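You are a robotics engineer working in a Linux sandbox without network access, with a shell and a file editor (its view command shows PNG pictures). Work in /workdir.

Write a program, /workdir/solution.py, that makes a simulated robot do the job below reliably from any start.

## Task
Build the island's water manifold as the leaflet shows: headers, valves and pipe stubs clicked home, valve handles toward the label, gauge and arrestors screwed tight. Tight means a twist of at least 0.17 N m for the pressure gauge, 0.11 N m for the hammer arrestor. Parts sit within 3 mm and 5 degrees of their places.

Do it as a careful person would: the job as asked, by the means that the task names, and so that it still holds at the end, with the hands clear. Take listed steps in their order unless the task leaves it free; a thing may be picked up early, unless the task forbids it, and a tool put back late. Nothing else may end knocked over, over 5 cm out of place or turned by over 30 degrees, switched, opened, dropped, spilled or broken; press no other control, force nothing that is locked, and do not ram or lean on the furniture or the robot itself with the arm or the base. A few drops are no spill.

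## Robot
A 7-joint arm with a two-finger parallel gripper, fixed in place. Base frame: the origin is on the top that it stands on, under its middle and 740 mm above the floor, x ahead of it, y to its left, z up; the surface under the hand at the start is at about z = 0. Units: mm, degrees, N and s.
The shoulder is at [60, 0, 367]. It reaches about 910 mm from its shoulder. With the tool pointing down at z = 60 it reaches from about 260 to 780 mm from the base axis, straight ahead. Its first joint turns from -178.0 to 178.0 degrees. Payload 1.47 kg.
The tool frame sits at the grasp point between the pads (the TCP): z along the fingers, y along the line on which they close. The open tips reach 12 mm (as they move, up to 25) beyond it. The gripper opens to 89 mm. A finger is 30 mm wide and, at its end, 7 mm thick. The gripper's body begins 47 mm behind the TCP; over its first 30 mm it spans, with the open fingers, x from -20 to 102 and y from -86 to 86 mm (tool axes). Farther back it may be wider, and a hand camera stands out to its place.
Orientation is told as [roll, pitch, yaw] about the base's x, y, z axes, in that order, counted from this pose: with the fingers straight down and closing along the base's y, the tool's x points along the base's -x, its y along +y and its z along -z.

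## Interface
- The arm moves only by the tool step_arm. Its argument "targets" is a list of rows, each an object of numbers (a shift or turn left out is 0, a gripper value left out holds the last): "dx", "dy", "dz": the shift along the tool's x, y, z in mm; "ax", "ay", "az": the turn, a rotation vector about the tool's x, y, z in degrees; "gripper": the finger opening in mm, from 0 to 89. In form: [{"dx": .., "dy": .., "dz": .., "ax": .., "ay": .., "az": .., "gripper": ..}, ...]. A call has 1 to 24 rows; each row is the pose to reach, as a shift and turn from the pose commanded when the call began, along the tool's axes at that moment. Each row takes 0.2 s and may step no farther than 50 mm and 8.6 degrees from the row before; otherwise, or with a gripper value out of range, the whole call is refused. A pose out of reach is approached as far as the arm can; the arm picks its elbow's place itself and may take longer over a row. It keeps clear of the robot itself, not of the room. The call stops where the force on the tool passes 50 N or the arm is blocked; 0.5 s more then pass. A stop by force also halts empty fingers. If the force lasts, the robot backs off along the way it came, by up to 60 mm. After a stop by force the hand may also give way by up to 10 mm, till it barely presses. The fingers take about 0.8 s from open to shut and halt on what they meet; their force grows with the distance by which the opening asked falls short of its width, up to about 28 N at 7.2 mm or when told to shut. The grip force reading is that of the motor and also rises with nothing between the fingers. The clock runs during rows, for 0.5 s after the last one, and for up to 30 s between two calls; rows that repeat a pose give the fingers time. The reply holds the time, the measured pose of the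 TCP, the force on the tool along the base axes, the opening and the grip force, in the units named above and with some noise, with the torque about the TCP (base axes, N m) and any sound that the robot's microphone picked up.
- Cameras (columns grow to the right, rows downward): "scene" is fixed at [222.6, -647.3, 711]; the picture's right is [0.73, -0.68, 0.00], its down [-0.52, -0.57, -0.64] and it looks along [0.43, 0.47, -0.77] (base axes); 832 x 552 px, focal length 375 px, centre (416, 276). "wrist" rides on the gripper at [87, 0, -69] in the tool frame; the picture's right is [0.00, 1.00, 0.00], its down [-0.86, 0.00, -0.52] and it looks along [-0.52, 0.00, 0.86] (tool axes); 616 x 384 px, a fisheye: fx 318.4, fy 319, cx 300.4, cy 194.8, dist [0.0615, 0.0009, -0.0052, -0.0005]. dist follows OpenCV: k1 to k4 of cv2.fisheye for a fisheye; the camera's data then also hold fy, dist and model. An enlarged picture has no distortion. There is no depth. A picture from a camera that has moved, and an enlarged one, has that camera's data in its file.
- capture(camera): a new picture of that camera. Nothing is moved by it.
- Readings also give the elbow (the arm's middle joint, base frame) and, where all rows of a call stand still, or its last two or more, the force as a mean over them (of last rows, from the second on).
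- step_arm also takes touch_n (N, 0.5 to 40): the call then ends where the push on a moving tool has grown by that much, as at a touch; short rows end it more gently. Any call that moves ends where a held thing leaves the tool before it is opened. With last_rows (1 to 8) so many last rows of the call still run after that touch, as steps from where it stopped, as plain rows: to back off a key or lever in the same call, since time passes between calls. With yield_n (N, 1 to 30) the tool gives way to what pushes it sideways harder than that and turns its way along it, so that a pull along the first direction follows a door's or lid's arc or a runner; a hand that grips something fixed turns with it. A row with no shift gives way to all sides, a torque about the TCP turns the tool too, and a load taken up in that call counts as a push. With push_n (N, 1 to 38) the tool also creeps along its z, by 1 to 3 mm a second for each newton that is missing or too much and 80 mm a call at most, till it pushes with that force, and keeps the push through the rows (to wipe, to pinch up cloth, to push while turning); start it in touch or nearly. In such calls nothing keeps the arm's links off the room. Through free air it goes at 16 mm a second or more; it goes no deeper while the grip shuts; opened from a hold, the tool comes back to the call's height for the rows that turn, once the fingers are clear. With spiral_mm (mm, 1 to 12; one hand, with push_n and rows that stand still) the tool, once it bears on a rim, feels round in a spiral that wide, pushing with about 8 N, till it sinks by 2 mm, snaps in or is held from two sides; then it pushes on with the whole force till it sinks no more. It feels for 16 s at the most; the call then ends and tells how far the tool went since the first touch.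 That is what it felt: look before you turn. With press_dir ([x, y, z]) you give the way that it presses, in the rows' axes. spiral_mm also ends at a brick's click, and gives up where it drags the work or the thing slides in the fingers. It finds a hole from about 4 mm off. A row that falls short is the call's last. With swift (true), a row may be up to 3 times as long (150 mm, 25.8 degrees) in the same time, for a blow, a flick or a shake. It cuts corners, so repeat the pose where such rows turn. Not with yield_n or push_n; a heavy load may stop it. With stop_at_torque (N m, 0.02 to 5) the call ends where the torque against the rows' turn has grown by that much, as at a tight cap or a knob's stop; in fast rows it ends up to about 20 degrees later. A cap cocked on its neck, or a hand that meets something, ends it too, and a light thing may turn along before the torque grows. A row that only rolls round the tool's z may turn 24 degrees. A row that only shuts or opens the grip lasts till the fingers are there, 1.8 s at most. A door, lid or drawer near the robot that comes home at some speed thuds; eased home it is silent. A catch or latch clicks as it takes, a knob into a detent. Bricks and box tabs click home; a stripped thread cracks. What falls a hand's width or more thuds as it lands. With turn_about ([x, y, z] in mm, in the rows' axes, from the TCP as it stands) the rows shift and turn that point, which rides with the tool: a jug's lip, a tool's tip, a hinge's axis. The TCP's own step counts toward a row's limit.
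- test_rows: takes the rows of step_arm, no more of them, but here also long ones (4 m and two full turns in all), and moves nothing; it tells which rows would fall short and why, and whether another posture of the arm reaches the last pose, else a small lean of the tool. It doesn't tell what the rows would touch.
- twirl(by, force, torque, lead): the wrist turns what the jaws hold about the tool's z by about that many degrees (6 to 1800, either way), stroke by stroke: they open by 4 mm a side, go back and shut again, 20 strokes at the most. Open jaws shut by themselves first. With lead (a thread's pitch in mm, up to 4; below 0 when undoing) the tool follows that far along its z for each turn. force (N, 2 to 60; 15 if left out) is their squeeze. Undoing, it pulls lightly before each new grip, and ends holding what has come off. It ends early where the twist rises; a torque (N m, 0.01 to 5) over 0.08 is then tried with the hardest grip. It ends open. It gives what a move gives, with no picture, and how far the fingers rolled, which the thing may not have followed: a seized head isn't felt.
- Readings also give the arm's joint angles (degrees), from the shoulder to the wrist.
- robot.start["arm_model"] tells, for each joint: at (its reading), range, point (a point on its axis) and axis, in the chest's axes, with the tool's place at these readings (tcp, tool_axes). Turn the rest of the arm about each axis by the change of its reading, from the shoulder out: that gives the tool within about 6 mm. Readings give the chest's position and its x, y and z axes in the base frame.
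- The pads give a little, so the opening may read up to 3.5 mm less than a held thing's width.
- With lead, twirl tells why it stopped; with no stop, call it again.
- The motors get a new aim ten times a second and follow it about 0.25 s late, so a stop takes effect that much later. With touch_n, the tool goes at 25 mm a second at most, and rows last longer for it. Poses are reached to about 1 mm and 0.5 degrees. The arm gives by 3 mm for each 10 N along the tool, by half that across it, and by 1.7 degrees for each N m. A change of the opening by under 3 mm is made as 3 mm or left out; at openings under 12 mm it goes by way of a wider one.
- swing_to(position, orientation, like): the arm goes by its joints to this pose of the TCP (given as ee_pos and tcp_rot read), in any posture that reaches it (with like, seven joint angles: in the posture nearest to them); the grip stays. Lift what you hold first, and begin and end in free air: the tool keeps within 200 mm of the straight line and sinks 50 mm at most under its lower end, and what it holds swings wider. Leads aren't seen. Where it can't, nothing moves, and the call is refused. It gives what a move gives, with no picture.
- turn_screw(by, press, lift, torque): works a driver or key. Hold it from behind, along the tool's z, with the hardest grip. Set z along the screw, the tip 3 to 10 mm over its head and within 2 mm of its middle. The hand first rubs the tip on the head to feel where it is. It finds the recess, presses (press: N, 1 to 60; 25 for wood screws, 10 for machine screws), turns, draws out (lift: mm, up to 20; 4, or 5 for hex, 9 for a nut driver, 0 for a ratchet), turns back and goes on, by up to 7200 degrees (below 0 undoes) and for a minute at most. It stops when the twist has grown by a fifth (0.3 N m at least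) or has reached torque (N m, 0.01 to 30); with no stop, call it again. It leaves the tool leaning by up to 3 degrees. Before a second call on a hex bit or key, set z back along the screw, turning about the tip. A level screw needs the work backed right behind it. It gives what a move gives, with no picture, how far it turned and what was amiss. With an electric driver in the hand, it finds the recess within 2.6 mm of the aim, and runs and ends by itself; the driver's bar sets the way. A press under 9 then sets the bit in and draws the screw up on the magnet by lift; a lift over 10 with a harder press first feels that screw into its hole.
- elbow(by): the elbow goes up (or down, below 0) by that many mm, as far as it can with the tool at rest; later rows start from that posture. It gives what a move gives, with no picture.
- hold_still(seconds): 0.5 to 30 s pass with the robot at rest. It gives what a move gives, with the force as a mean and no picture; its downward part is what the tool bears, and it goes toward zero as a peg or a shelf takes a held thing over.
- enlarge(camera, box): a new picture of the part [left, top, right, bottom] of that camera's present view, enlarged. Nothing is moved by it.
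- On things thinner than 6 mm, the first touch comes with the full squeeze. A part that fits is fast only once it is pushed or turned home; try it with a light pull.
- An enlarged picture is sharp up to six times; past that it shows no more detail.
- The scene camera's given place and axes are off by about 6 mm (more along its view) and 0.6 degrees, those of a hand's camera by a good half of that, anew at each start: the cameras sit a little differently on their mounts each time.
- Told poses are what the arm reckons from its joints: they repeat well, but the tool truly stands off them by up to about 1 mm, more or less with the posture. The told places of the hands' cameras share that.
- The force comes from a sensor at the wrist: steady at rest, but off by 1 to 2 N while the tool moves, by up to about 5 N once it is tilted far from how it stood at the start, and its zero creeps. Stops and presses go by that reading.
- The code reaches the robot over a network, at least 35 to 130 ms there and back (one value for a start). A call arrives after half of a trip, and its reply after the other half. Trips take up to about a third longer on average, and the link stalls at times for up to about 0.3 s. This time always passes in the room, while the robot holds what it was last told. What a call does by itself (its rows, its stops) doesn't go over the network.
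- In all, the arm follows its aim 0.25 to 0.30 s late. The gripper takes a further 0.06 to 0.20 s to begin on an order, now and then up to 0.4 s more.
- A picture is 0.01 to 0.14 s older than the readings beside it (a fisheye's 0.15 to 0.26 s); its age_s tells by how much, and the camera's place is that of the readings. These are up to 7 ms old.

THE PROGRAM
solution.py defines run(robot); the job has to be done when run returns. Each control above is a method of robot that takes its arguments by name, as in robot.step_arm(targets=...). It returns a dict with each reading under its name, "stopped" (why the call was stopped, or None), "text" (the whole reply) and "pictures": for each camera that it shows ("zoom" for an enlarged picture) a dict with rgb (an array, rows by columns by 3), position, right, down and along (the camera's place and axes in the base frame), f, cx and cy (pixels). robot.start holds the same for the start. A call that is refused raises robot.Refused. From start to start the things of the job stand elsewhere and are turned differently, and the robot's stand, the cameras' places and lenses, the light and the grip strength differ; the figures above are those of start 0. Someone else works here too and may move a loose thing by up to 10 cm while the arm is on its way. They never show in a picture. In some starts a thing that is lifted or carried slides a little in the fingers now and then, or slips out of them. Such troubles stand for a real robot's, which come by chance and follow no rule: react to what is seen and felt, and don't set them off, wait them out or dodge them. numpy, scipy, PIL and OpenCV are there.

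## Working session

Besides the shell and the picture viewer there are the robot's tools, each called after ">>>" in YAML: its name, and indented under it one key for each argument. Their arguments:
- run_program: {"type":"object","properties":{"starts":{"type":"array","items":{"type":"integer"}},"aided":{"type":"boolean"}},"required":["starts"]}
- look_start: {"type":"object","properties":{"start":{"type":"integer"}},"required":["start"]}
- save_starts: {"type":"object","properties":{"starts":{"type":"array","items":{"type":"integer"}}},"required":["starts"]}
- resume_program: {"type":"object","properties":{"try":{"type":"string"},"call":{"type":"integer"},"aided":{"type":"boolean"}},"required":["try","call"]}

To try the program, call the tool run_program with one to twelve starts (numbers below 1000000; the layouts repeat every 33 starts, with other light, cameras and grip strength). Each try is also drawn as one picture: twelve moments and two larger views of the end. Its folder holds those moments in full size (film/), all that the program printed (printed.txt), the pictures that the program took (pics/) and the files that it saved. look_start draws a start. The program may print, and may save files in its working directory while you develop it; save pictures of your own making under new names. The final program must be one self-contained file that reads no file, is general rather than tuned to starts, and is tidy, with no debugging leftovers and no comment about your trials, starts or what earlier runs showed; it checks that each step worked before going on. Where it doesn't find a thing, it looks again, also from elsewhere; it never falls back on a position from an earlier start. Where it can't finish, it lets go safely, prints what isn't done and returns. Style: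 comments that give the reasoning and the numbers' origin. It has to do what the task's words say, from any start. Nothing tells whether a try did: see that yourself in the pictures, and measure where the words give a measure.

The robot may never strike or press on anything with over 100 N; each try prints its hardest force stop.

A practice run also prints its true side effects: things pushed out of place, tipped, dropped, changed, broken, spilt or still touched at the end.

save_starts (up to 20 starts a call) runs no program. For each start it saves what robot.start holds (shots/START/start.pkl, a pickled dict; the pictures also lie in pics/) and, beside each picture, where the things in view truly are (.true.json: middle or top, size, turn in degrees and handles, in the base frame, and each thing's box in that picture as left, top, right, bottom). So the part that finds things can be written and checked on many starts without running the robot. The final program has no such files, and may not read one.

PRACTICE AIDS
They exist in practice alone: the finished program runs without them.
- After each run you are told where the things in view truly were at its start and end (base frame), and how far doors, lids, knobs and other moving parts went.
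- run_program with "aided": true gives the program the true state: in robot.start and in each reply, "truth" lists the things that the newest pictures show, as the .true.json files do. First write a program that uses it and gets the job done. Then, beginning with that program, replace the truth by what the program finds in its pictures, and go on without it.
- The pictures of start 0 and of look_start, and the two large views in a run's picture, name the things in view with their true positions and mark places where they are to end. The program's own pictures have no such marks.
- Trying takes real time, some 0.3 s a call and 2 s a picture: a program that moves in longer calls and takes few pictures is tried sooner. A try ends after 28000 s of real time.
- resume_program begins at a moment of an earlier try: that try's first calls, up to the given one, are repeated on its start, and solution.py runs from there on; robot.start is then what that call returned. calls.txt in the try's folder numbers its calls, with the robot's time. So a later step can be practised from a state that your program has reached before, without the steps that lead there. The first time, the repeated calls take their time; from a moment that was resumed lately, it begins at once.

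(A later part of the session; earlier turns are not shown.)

View /workdir/runs/030_start0/film.png

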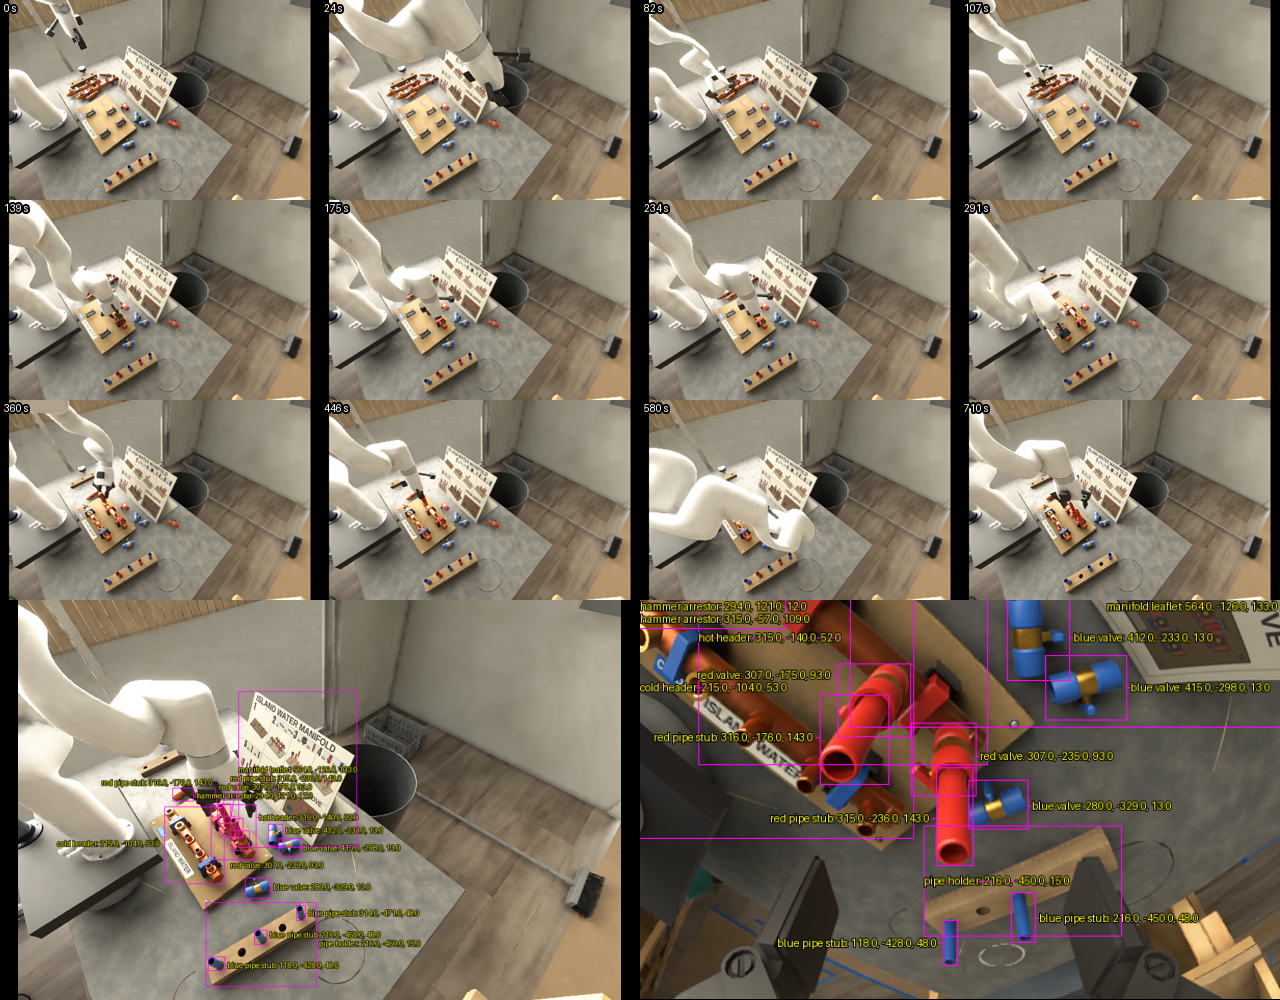

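```bash
cd /workdir; ls runs/030_start0 runs/030_start0/pics | head -120; grep -n "" runs/030_start0/trace.txt | sed -n 1,110p | cut -c1-190
```

```text
runs/030_start0:
calls.txt
film
film.png
fits.txt
log.txt
pics
printed.txt
solution.py
state_196.5.pkl
state_243.8.pkl
state_303.7.pkl
state_305.1.pkl
state_306.5.pkl
state_458.3.pkl
state_529.0.pkl
state_595.6.pkl
state_649.9.pkl
state_87.2.pkl
things.pkl
trace.txt

runs/030_start0/pics:
000_scene.json
000_scene.png
000_wrist.json
000_wrist.png
006_wrist.json
006_wrist.png
011_wrist.json
011_wrist.png
014_wrist.json
014_wrist.png
019_wrist.json
019_wrist.png
024_wrist.json
024_wrist.png
027_wrist.json
027_wrist.png
035_zoom.json
035_zoom.png
041_zoom.json
041_zoom.png
050_zoom.json
050_zoom.png
055_zoom.json
055_zoom.png
059_wrist.json
059_wrist.png
065_zoom.json
065_zoom.png
083_zoom.json
083_zoom.png
125_zoom.json
125_zoom.png
130_zoom.json
130_zoom.png
157_zoom.json
157_zoom.png
162_zoom.json
162_zoom.png
167_wrist.json
167_wrist.png
173_zoom.json
173_zoom.png
189_zoom.json
189_zoom.png
210_wrist.json
210_wrist.png
218_zoom.json
218_zoom.png
235_zoom.json
235_zoom.png
249_zoom.json
249_zoom.png
319_wrist.json
319_wrist.png
325_zoom.json
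325_zoom.png
343_zoom.json
343_zoom.png
362_zoom.json
362_zoom.png
369_wrist.json
369_wrist.png
375_zoom.json
375_zoom.png
392_zoom.json
392_zoom.png
411_zoom.json
411_zoom.png
414_wrist.json
414_wrist.png
420_zoom.json
420_zoom.png
433_zoom.json
433_zoom.png
453_zoom.json
453_zoom.png
457_wrist.json
457_wrist.png
462_zoom.json
462_zoom.png
478_zoom.json
478_zoom.png
497_zoom.json
497_zoom.png
1:1.80 swing_to   [392.2  94.3 382. ] F [-0.1  0.2 -0.2] M [-3. -1. -1.] w 88.70 q [ 38 -32 -19 137 -10  69 -95] 
2:3.50 swing_to   [413.4  49.9 399.4] F [ 0.1 -0.2 -0.2] M [2. 0. 0.] w 88.70 q [ 15 -32  -6 137  -3  65 -50] 
3:5.20 swing_to   [431.8   0.  407.7] F [0.1 0.1 0. ] M [-2.  1. -1.] w 88.70 q [ -8 -32   6 136   4  62  -4] 
4:6.30 hold_still   [431.7   0.2 407.5] F [0.1 0.1 0. ] M [0. 1. 0.] w 88.70 q [ -8 -32   6 136   4  62  -4] 
5:9.70 swing_to   [381.5 196.  402.6] F [ 0.1 -0.1  0. ] M [ 2.  1. -1.] w 88.70 q [ 18 -29   6 134  15  65 -24] 
6:11.80 swing_to   [238.6 341.7 405.1] F [0.1 0.1 0.2] M [-3.  0.  1.] w 88.70 q [ 43 -26   7 132  25  68 -44] 
7:12.80 hold_still   [238.7 341.6 405.2] F [-0.   0.1  0.2] M [-3. -3.  0.] w 88.70 q [ 43 -26   7 132  25  68 -44] 
8:14.40 swing_to   [461.  258.4 420.7] F [0.2 0.2 0.2] M [-4.  2. -3.] w 88.70 q [ 35 -21  -4 134  10  37 -21] 
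9:15.50 hold_still   [460.8 258.6 420.8] F [0.1 0.2 0.1] M [-3.  2. -1.] w 88.70 q [ 35 -22  -4 135  10  37 -21] 
10:18.00 swing_to   [490.   88.7 415.3] F [0.2 0.1 0. ] M [-1.  4. -2.] w 88.70 q [ 12 -27   2 138  -6  43  15] 
11:19.50 swing_to   [457.  -85.4 417.9] F [ 0.4  0.2 -0.4] M [-5.  3. -4.] w 88.70 q [-10 -33   6 141 -22  49  52] 
12:20.60 hold_still   [457.4 -85.  418.5] F [ 0.   0.1 -0.2] M [-4. -4. -1.] w 88.70 q [-10 -33   6 141 -22  49  52] 
13:22.20 swing_to   [ 505.2 -254.3  428. ] F [-0.1  0.3 -0.4] M [-6. -4. -2.] w 88.70 q [-25 -13  -4 124  -7  43  20] 
14:23.60 swing_to   [ 454.7 -485.6  415.6] F [-0.1 -0.1 -0.3] M [-3. -4.  0.] w 88.70 q [-41   7 -11 106   9  36 -12] 
15:24.70 hold_still   [ 454.3 -485.3  415.6] F [ 0.1  0.2 -0.3] M [-2. -1. -1.] w 88.70 q [-41   7 -11 106   9  36 -12] 
16:26.30 swing_to   [ 140.8 -470.6  411.3] F [-0.4  0.3 -0.3] M [-6. -5.  2.] w 88.70 q [-74 -21  -4 136 -13  35  21] 
17:27.30 hold_still   [ 141.7 -471.1  411.6] F [ 0.   0.1 -0.2] M [-7. -2.  0.] w 88.70 q [-74 -21  -4 136 -13  35  21] 
18:59.10 swing_to   [ 159.6 -446.8  293.7] F [-0.2  0.2  0.1] M [-3. -3.  0.] w 88.70 q [-74  -4  -1 130  -8  49 -23] 
19:60.80 swing_to   [ 183.3 -387.2  196.2] F [0.  0.2 0.2] M [-4.  0.  0.] w 88.70 q [-82  12  10 124  -2  62 -68] 
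20:62.60 swing_to   [ 215.7 -308.7  136.7] F [-0.2  0.3  0.6] M [-9. -4. -2.] w 88.70 q [ -85   28   16  117    3   76 -113] 
21:64.30 swing_to   [ 254.5 -231.5  123.2] F [-0.1  0.3  0.6] M [-9.  0. -1.] w 88.70 q [ -93   45   27  111    7   89 -156] 
22:65.30 hold_still   [ 254.4 -231.7  123.1] F [-0.1  0.2  0.6] M [-7.  0.  0.] w 88.70 q [ -93   45   27  111    7   89 -156] 
23:68.10 swing_to   [ 273.6 -189.8  126.5] F [-0.1  0.1  0.3] M [-5. -2.  0.] w 88.70 q [ -71   24   20  129    6   71 -112] 
24:69.80 swing_to   [ 291.8 -156.   143.6] F [-0.4  0.1  0.2] M [-1. -6. -2.] w 88.70 q [-52   3  15 147   4  54 -68] 
25:71.50 swing_to   [ 312.6 -111.6  167.3] F [-0.4 -0.1 -0.1] M [ 2. -7. -1.] w 88.70 q [-30 -17   8 164   1  37 -24] 
26:72.50 hold_still   [ 312.8 -111.7  167.4] F [-0.2 -0.   0.1] M [ 2. -5. -1.] w 88.70 q [-30 -17   8 164   1  37 -24] 
27:74.60 swing_to   [284.9 -23.2 138.6] F [-0.3  0.  -0.2] M [ 1. -5.  0.] w 88.70 q [  3  -9  -7 161  -6  46  22] 
28:76.30 swing_to   [240.    8.6 126.3] F [-0.2  0.3  0.1] M [-3. -4.  3.] w 88.70 q [ 32  -1 -18 159 -13  56  67] 
29:78.00 swing_to   [227.2   2.4 139.3] F [-0.2  0.5  0. ] M [-5. -4.  5.] w 88.70 q [ 70   7 -38 156 -22  66 113] 
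30:79.70 swing_to   [256.7  10.3 184.8] F [-0.1  0.4 -0.2] M [-4. -2.  2.] w 88.70 q [106  14 -56 154 -30  75 159] 
31:81.00 swing_to   [254.6   9.4 123. ] F [-0.1  0.4 -0.2] M [-7. -3.  1.] w 88.70 q [100  31 -46 154 -20  60 156] 
32:82.00 hold_still   [254.4   9.7 123. ] F [-0.1  0.3 -0.2] M [-7. -2.  2.] w 88.70 q [100  31 -46 154 -20  60 156] 
33:83.80 swing_to   [295.3 -27.4 131. ] F [-0.6  0.3  0.2] M [-1. -7.  8.] w 88.70 q [ 64  32 -44 137  -7  71 156] 
34:86.10 swing_to   [ 339.6 -110.1  153.9] F [-0.4  0.2  0.2] M [-1. -6.  2.] w 88.70 q [ 27  33 -42 121   6  82 156] 
35:87.20 hold_still   [ 339.6 -110.2  153.9] F [-0.4  0.3  0.3] M [-3. -7.  5.] w 88.70 q [ 27  33 -42 121   6  82 156] 
36:96.20 swing_to   [253.  249.2 220.4] F [-0.1  0.3 -0.1] M [-4. -2. -2.] w 88.70 q [ 68 -10   2 148 -33  60 136] 
37:97.20 hold_still   [253.3 249.2 220.4] F [ 0.1  0.2 -0.1] M [-3.  0. -2.] w 88.70 q [ 68 -10   2 148 -32  60 136] 
38:99.60 swing_to   [249.3 242.6 150.2] F [-0.2  0.4  0.4] M [-5. -4.  0.] w 88.70 q [ 56  -4   1 154 -16  40  92] 
39:101.20 swing_to   [286.1 219.5 109.4] F [-0.1  0.4  0.1] M [-7. -1. -1.] w 88.70 q [ 51   2  -6 160   1  18  48] 
40:102.70 step_arm 1  [286.  219.6 109.3] F [-0.1  0.3  0.1] M [-4. -2.  0.] w 50.00 q [ 51   2  -6 160   1  18  48] 
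41:103.70 hold_still   [286.  219.6 109.4] F [-0.2  0.3  0.1] M [-4. -3.  0.] w 50.00 q [ 51   2  -6 160   1  18  48] 
42:105.30 step_arm 1  [286.  219.6 109.3] F [-0.1  0.3  0.1] M [-5. -3.  0.] w 34.00 q [ 51   2  -6 160   1  18  48] 
43:107.50 step_arm 8 {'touch_n': 6} [286.5 220.   72.2] F [-0.2  0.1  0.2] M [-1. -3.  0.] w 34.00 q [ 49  11  -4 159   5  10  45] 
44:110.70 step_arm 13 {'touch_n': 5} [286.2 219.4  39.4] F [-0.1  0.1  0.2] M [-1. -1.  0.] w 34.00 q [ 46  20   0 158   7   2  43] 
45:111.90 step_arm 1  [286.1 219.3  39.6] F [-0.2  0.5  0.8] M [ 6. 15. -3.] w 28.40 q [ 46  20   0 158   7   2  43] 
46:114.00 step_arm 7 {'touch_n': 20} [286.4 220.2  69.7] F [ 0.1  0.2 -2.9] M [-2.  1.  0.] w 28.40 q [ 49  12  -4 159   5   9  45] 
47:115.20 step_arm 3  [286.9 219.1 109.8] F [ 0.1  0.1 -3.4] M [-1.  1.  0.] w 28.40 q [ 50   2  -6 160   1  18  47] 
48:117.10 swing_to   [347.  284.7 238.3] F [ 0.   0.6 -3. ] M [-5.  4.  0.] w 28.40 q [ 49  -5  -5 138   1  47  47] 
49:118.50 swing_to   [410.3 126.  197.4] F [-0.1  0.1 -2.9] M [-1.  0.  0.] w 28.40 q [ 22  -6  -3 147   1  39  51] 
50:119.80 swing_to   [394.3 -29.  161.3] F [ 0.2  0.2 -2.9] M [-1.  3.  0.] w 28.40 q [ -2  -6  -2 156   0  30  56] 
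51:122.00 swing_to   [ 315.3 -146.9  129.6] F [ 0.5  0.3 -2.7] M [-3.  6. -1.] w 28.40 q [-29  -7  -1 165   0  22  60] 
52:124.00 step_arm 7 {'touch_n': 6} [ 315.5 -146.9   95.8] F [ 0.1  0.3 -2.8] M [-3.  0.  0.] w 28.40 q [-29   2  -1 164   1  13  60] 
53:125.60 step_arm 1 {'touch_n': 6} [ 313.4 -146.8   94.9] F [ 0.2  0.3 -3. ] M [-4.  2.  0.] w 28.40 q [-29   2  -2 165  -1  13  62] 
54:126.50 step_arm 1 {'touch_n': 6} [ 315.4 -147.2   95.1] F [-0.1  0.4 -3.1] M [-4. -2. -1.] w 28.40 q [-29   2  -1 164   1  13  59] 
55:127.50 hold_still   [ 315.3 -147.1   95.1] F [-0.1  0.3 -3. ] M [-2. -3.  0.] w 28.40 q [-29   2  -1 164   1  13  59] 
56:129.40 step_arm 1 {'touch_n': 6} [ 315.6 -146.8   98.5] F [ 0.   0.3 -3. ] M [-3. -1.  0.] w 28.40 q [-30   2   0 163  11  17  49] 
57:130.40 step_arm 2 {'touch_n': 6} [ 315.6 -146.4   88.9] F [-0.2  0.5 -2.9] M [-6. -4. -1.] w 28.40 q [-30   4   0 162  11  15  50] 
58:131.20 step_arm 1 {'touch_n': 6} [ 314.4 -145.8   89.1] F [ 0.1  0.1 -2.9] M [0. 1. 0.] w 28.40 q [-30   4   1 163  13  14  48] 
59:132.00 step_arm 1 {'touch_n': 6} [ 315.5 -146.9   89.2] F [-0.1  0.1 -3. ] M [ 0. -1.  0.] w 28.40 q [-30   4   0 162  13  15  48] 
60:133.10 hold_still   [ 315.4 -146.8   89.1] F [-0.1  0.2 -3. ] M [ 0. -1.  0.] w 28.40 q [-30   4   0 162  13  15  48] 
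61:135.90 step_arm 11 {'touch_n': 5} [ 315.2 -147.2   76.2] F [-0.2  0.3 -3. ] M [-3. -1. -1.] w 28.40 q [-30   8   2 162  15  12  46] 
62:138.70 step_arm 11  [ 315.2 -147.4   61.6] F [-0.2  1.4  3.1] M [-41.   0.   0.] w 28.40 q [-30  12   2 161  17   9  45] 
63:139.70 step_arm 2  [ 315.2 -147.4   61.5] F [-1.2  2.3  7.4] M [-34.   3.   0.] w 28.40 q [-30  12   2 161  17   9  45] 
64:140.80 step_arm 2  [ 315.3 -147.5   61.4] F [-2.5  2.9 16. ] M [-21.  11.   0.] w 28.40 q [-31  12   2 161  17   9  44] 
65:142.00 step_arm 3  [ 315.2 -147.4   61.5] F [-0.2  0.9  1.3] M [-20.  -2.   1.] w 28.40 q [-31  12   2 161  17   9  44] 
66:143.40 step_arm 1  [ 315.  -147.4   61.5] F [-0.1  0.2 -0.4] M [-1. -2. -1.] w 33.70 q [-31  12   2 161  17   9  44] 
67:145.10 step_arm 5 {'touch_n': 12} [ 315.2 -147.    81.1] F [0.2 0.3 0.2] M [-4.  3.  0.] w 33.70 q [-29   7   0 162  14  13  47] 
68:147.70 step_arm 4 {'touch_n': 12} [ 314.7 -147.6  130.9] F [ 0.2  0.5 -0.1] M [-7.  3. -1.] w 33.70 q [-29  -6  -2 163   6  25  53] 
69:151.50 swing_to   [ 315.3 -148.2  197.2] F [-0.1  0.4 -0.2] M [-5. -2. -1.] w 33.70 q [-30 -20  -2 161   4  41  55] 
70:152.90 swing_to   [ 317.3 -124.8  161. ] F [-0.1  0.4  0. ] M [-5. -2.  0.] w 33.70 q [-22 -16  -4 165   0  32  26] 
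71:154.30 swing_to   [314.3 -96.8 128.7] F [-0.2  0.4  0. ] M [-5. -2.  0.] w 33.70 q [-18 -11  -3 169  -1  22  -5] 
72:155.60 step_arm 1  [314.8 -97.6 129.9] F [-0.1  0.2  0. ] M [-4. -3.  0.] w 0.00 q [-19 -11  -3 169  -2  22  -5] 
73:157.20 step_arm 5 {'touch_n': 6} [314.8 -96.8 106. ] F [-0.1  0.3  0.1] M [-5. -3.  0.] w 0.00 q [-18  -4  -3 169  -2  15  -4] 
74:158.00 step_arm 1 {'touch_n': 6} [315.4 -97.  105.5] F [-0.1  0.3  0. ] M [-5. -2. -1.] w 0.00 q [-18  -4  -3 169   1  15  -7] 
75:158.80 step_arm 1 {'touch_n': 6} [315.5 -97.1 107.1] F [0.  0.3 0. ] M [-5. -1. -1.] w 0.00 q [-18  -4  -3 168  -1  16  -5] 
76:162.60 step_arm 17 {'touch_n': 4} [315.6 -97.1  86.7] F [-0.1  0.2  0.8] M [-4. -4.  0.] w 0.00 q [-18   2  -3 168   0  10  -6] {'stopped': 'stopped in row 16: the force on the tool chang
77:164.80 step_arm 8 {'push_n': 38} [315.4 -96.7  85.4] F [-10.    4.3  33.5] M [ 4. 18.  3.] w 0.00 q [-18   2  -3 168   1   9  -7] {'heard': 'snap'}
78:166.60 step_arm 6  [314.9 -97.3 128. ] F [-0.4  0.4 -0.1] M [-7. -6.  0.] w 0.00 q [-18 -10  -3 169  -2  22  -5] 
79:171.10 swing_to   [ 315.1 -208.   183.9] F [-0.3  0.6  0.2] M [-8. -4. -1.] w 0.00 q [-38 -12  -1 157   0  35 -24] 
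80:172.10 swing_to   [ 314.3 -206.9  129.4] F [-0.3  0.6  0.3] M [-8. -4.  0.] w 0.00 q [-38  -1  -1 158   0  23 -24] 
81:172.90 step_arm 1  [ 314.4 -206.9  129.8] F [-0.2  0.5  0.3] M [-8. -5.  0.] w 0.00 q [-38  -1  -1 158   0  23 -24] 
82:174.60 step_arm 5 {'touch_n': 6} [ 315.9 -207.3  106.2] F [-0.3  0.4  0.3] M [-6. -6. -1.] w 0.00 q [-38   4  -1 158   0  18 -24] 
83:175.40 step_arm 1 {'touch_n': 6} [ 314.7 -207.3  106.3] F [-0.2  0.5  0.1] M [-6. -4.  0.] w 0.00 q [-38   4  -1 158   0  18 -24] 
84:179.10 step_arm 17 {'touch_n': 4} [ 314.3 -206.9   85.7] F [-0.4  0.4  0.9] M [-5. -5. -1.] w 0.00 q [-38   9  -1 158   0  13 -24] {'stopped': 'stopped in row 16: the force on the tool ch
85:181.30 step_arm 8 {'push_n': 38} [ 314.3 -207.    85.5] F [-9.9  7.5 33.5] M [12. 15.  1.] w 0.00 q [-38   9  -1 158   0  13 -24] 
86:183.20 step_arm 6  [ 314.2 -206.5  127.7] F [-0.1  0.4  0. ] M [-5. -3. -1.] w 0.00 q [-37  -1  -2 158   0  23 -24] 
87:185.00 step_arm 1  [ 314.3 -206.6  127.5] F [-0.2  0.3  0. ] M [-6. -3. -1.] w 88.70 q [-37  -1  -2 158   1  22 -25] 
88:186.20 swing_to   [ 345.1 -141.8  152.2] F [-0.3  0.3  0.2] M [-4. -5.  0.] w 88.70 q [-30  -6   5 156  -2  33 -24] 
89:187.20 hold_still   [ 345.3 -141.7  152.1] F [-0.2  0.3  0.2] M [-5. -5.  0.] w 88.70 q [-30  -6   5 156  -2  33 -24] 
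90:189.20 swing_to   [ 329.1 -123.5  149.5] F [-0.3  0.3  0.3] M [-4. -5.  1.] w 88.70 q [-19  -8  -2 160 -15  34 -64] 
91:190.80 swing_to   [ 315.7 -109.5  147.8] F [-0.2  0.4  0.2] M [-5. -5.  1.] w 88.70 q [ -14  -11   -2  163  -28   36 -104] 
92:192.40 swing_to   [305.7 -98.4 147.4] F [-0.3  0.5  0.1] M [-6. -5.  1.] w 88.70 q [  -2  -14   -9  166  -41   38 -144] 
93:193.50 hold_still   [305.7 -98.5 147.3] F [-0.2  0.4  0.2] M [-3. -7.  2.] w 88.70 q [  -2  -14   -9  166  -41   38 -144] 
94:196.50 step_arm 9 {'touch_n': 15} [310.7 -79.7 196.4] F [-0.1  0.5  0.1] M [-7. -4.  1.] w 88.70 q [   5  -24   -9  164  -32   51 -148] 
95:200.80 swing_to   [309.9 -72.9 168.6] F [-0.2  0.4  0.4] M [-4. -5.  1.] w 88.70 q [  -3  -20   -7  166  -22   41 -100] 
96:202.50 swing_to   [313.3 -78.  147. ] F [-0.3  0.5  0.5] M [-6. -6.  0.] w 88.70 q [-11 -15  -4 167 -11  32 -53] 
97:204.30 swing_to   [314.1 -96.8 128.8] F [0.  0.5 0.4] M [-8. -1. -1.] w 88.70 q [-20 -11  -2 169  -1  22  -5] 
98:205.90 step_arm 1  [314.6 -97.2 129.3] F [-0.   0.5  0.3] M [-8. -1. -1.] w 0.00 q [-20 -11  -2 169  -1  22  -5] 
99:207.50 step_arm 5 {'touch_n': 6} [315.7 -97.3 106.6] F [-0.1  0.4  0.5] M [-6. -2.  0.] w 0.00 q [-19  -4  -2 168  -1  16  -5] 
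100:208.30 step_arm 1 {'touch_n': 6} [314.7 -96.9 106.5] F [-0.1  0.4  0.4] M [-5. -3. -1.] w 0.00 q [-19  -4  -2 169   0  15  -7] 
101:209.20 step_arm 1 {'touch_n': 6} [314.8 -96.9 106.4] F [0.  0.4 0.3] M [-5. -1.  0.] w 0.00 q [-19  -4  -2 169  -1  16  -5] 
102:213.00 step_arm 17 {'touch_n': 4} [315.3 -97.1  85.6] F [-0.3  0.3  0.8] M [-5. -2.  0.] w 0.00 q [-19   2  -2 168   0  10  -6] {'stopped': 'stopped in row 16: the force on the tool chan
103:215.20 step_arm 8 {'push_n': 38} [315.3 -97.1  85.4] F [-10.6   4.5  34.2] M [ 0. 13.  0.] w 0.00 q [-19   2  -2 168   0  10  -6] 
104:217.00 step_arm 6  [314.8 -96.7 128.7] F [-0.1  0.5  0.2] M [-7. -2. -1.] w 0.00 q [-19 -11  -2 169  -1  22  -5] 
105:221.50 swing_to   [ 315.2 -207.8  183.8] F [0.  0.7 0.2] M [-10.  -1.  -1.] w 0.00 q [-38 -12  -1 157   0  35 -24] 
106:222.60 swing_to   [ 314.1 -207.   129.3] F [-0.2  0.5  0.6] M [-7. -4.  0.] w 0.00 q [-38  -1  -2 158   0  23 -24] 
107:223.40 step_arm 1  [ 314.1 -207.1  129.6] F [-0.1  0.6  0.4] M [-7. -3. -1.] w 0.00 q [-38  -1  -2 158   0  23 -24] 
108:225.00 step_arm 5 {'touch_n': 6} [ 316.  -207.6  106.5] F [-0.1  0.7  0.2] M [-10.  -2.   0.] w 0.00 q [-37   4  -2 158   0  18 -24] 
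109:225.80 step_arm 1 {'touch_n': 6} [ 315.  -206.7  106.3] F [-0.1  0.6  0.3] M [-8. -3.  0.] w 0.00 q [-37   4  -2 158   0  18 -24] 
110:229.70 step_arm 17 {'touch_n': 4} [ 314.2 -206.3   85.6] F [0.1 0.5 0.9] M [-9.  1.  0.] w 0.00 q [-37   9  -1 158   1  13 -25] {'stopped': 'stopped in row 16: the force on the tool chan
```

```bash
cd /workdir && stat -c '%y %n' runs/030_start0/pics/006_wrist.png runs/030_start0/film.png runs/030_start0/solution.py runs/030_start0/log.txt; head -12 runs/030_start0/calls.txt | cut -c1-150; tail -2 runs/030_start0/calls.txt | cut -c1-150; grep arrestor runs/030_start0/fits.txt; python3 - <<'E'
from PIL import Image
for n in ('083_zoom','189_zoom','235_zoom','210_wrist'): print(Image.open(f'/workdir/runs/030_start0/pics/{n}.png').size)
E
cat dev/mont.py; cat dev/py; du -sh runs; df -h /workdir | tail -1
```

```text
1970-01-01 00:00:00.000000000 +0000 runs/030_start0/pics/006_wrist.png
1970-01-01 00:00:00.000000000 +0000 runs/030_start0/film.png
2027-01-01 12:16:32.995549668 +0000 runs/030_start0/solution.py
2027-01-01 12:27:03.537785837 +0000 runs/030_start0/log.txt
1 1.8 s swing_to
2 3.5 s swing_to
3 5.2 s swing_to
4 6.3 s hold_still
5 6.3 s capture
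6 9.7 s swing_to
7 11.8 s swing_to
8 12.8 s hold_still
9 12.9 s capture
10 14.4 s swing_to
11 15.5 s hold_still
12 15.6 s capture
450 710.1 s hold_still
451 710.1 s enlarge
  confirm arrestor [295.1 120.8  11. ] 0.79 1.00 d=[ 0.2 -0.4  1.7] r=[-0.1  0.6  0.5]
  confirm arrestor [464.8 253.7  11.4] 0.86 1.00 d=[-0.5 -0.2  0.6] r=[  7.4 -10.3   0.9]
  confirm arrestor [295.3 120.4  12.7] 0.84 0.79 d=[ 0.3 -0.8 -0.2] r=[ 0.  -0.2 -0.4]
  confirm arrestor [464.3 253.5  12.1] 0.66 1.00 d=[0.4 0.1 0.3] r=[-7.8 10.2 -1.7]
  confirm arrestor [295.6 119.6  12.4] 0.74 1.00 d=[-0.6  0.9 -0. ] r=[ 0.  -0.   0.4]
  confirm arrestor [464.7 253.6  12.4] 0.84 1.00 d=[ 0.7  1.4 -3.9] r=[ 2.4 -6.4  1.3]
  confirm arrestor [465.4 255.    8.5] 0.94 1.00 d=[-1.7 -2.2 -1.9] r=[ 3.4 -3.1  0.1]
  confirm arrestor [463.7 252.8   6.7] 0.95 1.00 d=[ 0.  -0.2  5.7] r=[-5.9  9.4 -0.6]
(616, 616)
(616, 616)
(616, 616)
(616, 384)
import sys
from PIL import Image, ImageDraw
def montage(files, out, cols=2, scale=1.0, labels=None):
    ims=[Image.open(f).convert('RGB') if isinstance(f,str) else Image.fromarray(f) for f in files]
    ims=[i.resize((int(i.width*scale),int(i.height*scale)),Image.LANCZOS) for i in ims]
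    w=max(i.width for i in ims);h=max(i.height for i in ims)
    rows=(len(ims)+cols-1)//cols
    M=Image.new('RGB',(w*cols,h*rows))
    for k,i in enumerate(ims):
        ImageDraw.Draw(i).text((4,4),labels[k] if labels else (files[k][-40:] if isinstance(files[k],str) else str(k)),fill=(0,255,0))
        M.paste(i,((k%cols)*w,(k//cols)*h))
    M.save(out)
if __name__=='__main__':
    montage(sys.argv[4:],sys.argv[1],int(sys.argv[2]),float(sys.argv[3]))
#!/bin/bash
PYTHONPATH=/workdir/dev:$PYTHONPATH exec python3 "$@"
426M	runs
/dev/vda        252G  2.1G   80G   3% /
```

```bash
cd /workdir && dev/py - <<'E'
from lib import *
ims=[Image.open(f'/workdir/runs/030_start0/pics/{n}.png').convert('RGB') for n in ('083_zoom','189_zoom','218_zoom','235_zoom','343_zoom','392_zoom')]
W=Image.new('RGB',(1500,1000))
for i,im in enumerate(ims): W.paste(im.resize((500,500)),(500*(i%3),500*(i//3)))
W.save('/tmp/a.png')
E
```

```text
(no output)
```

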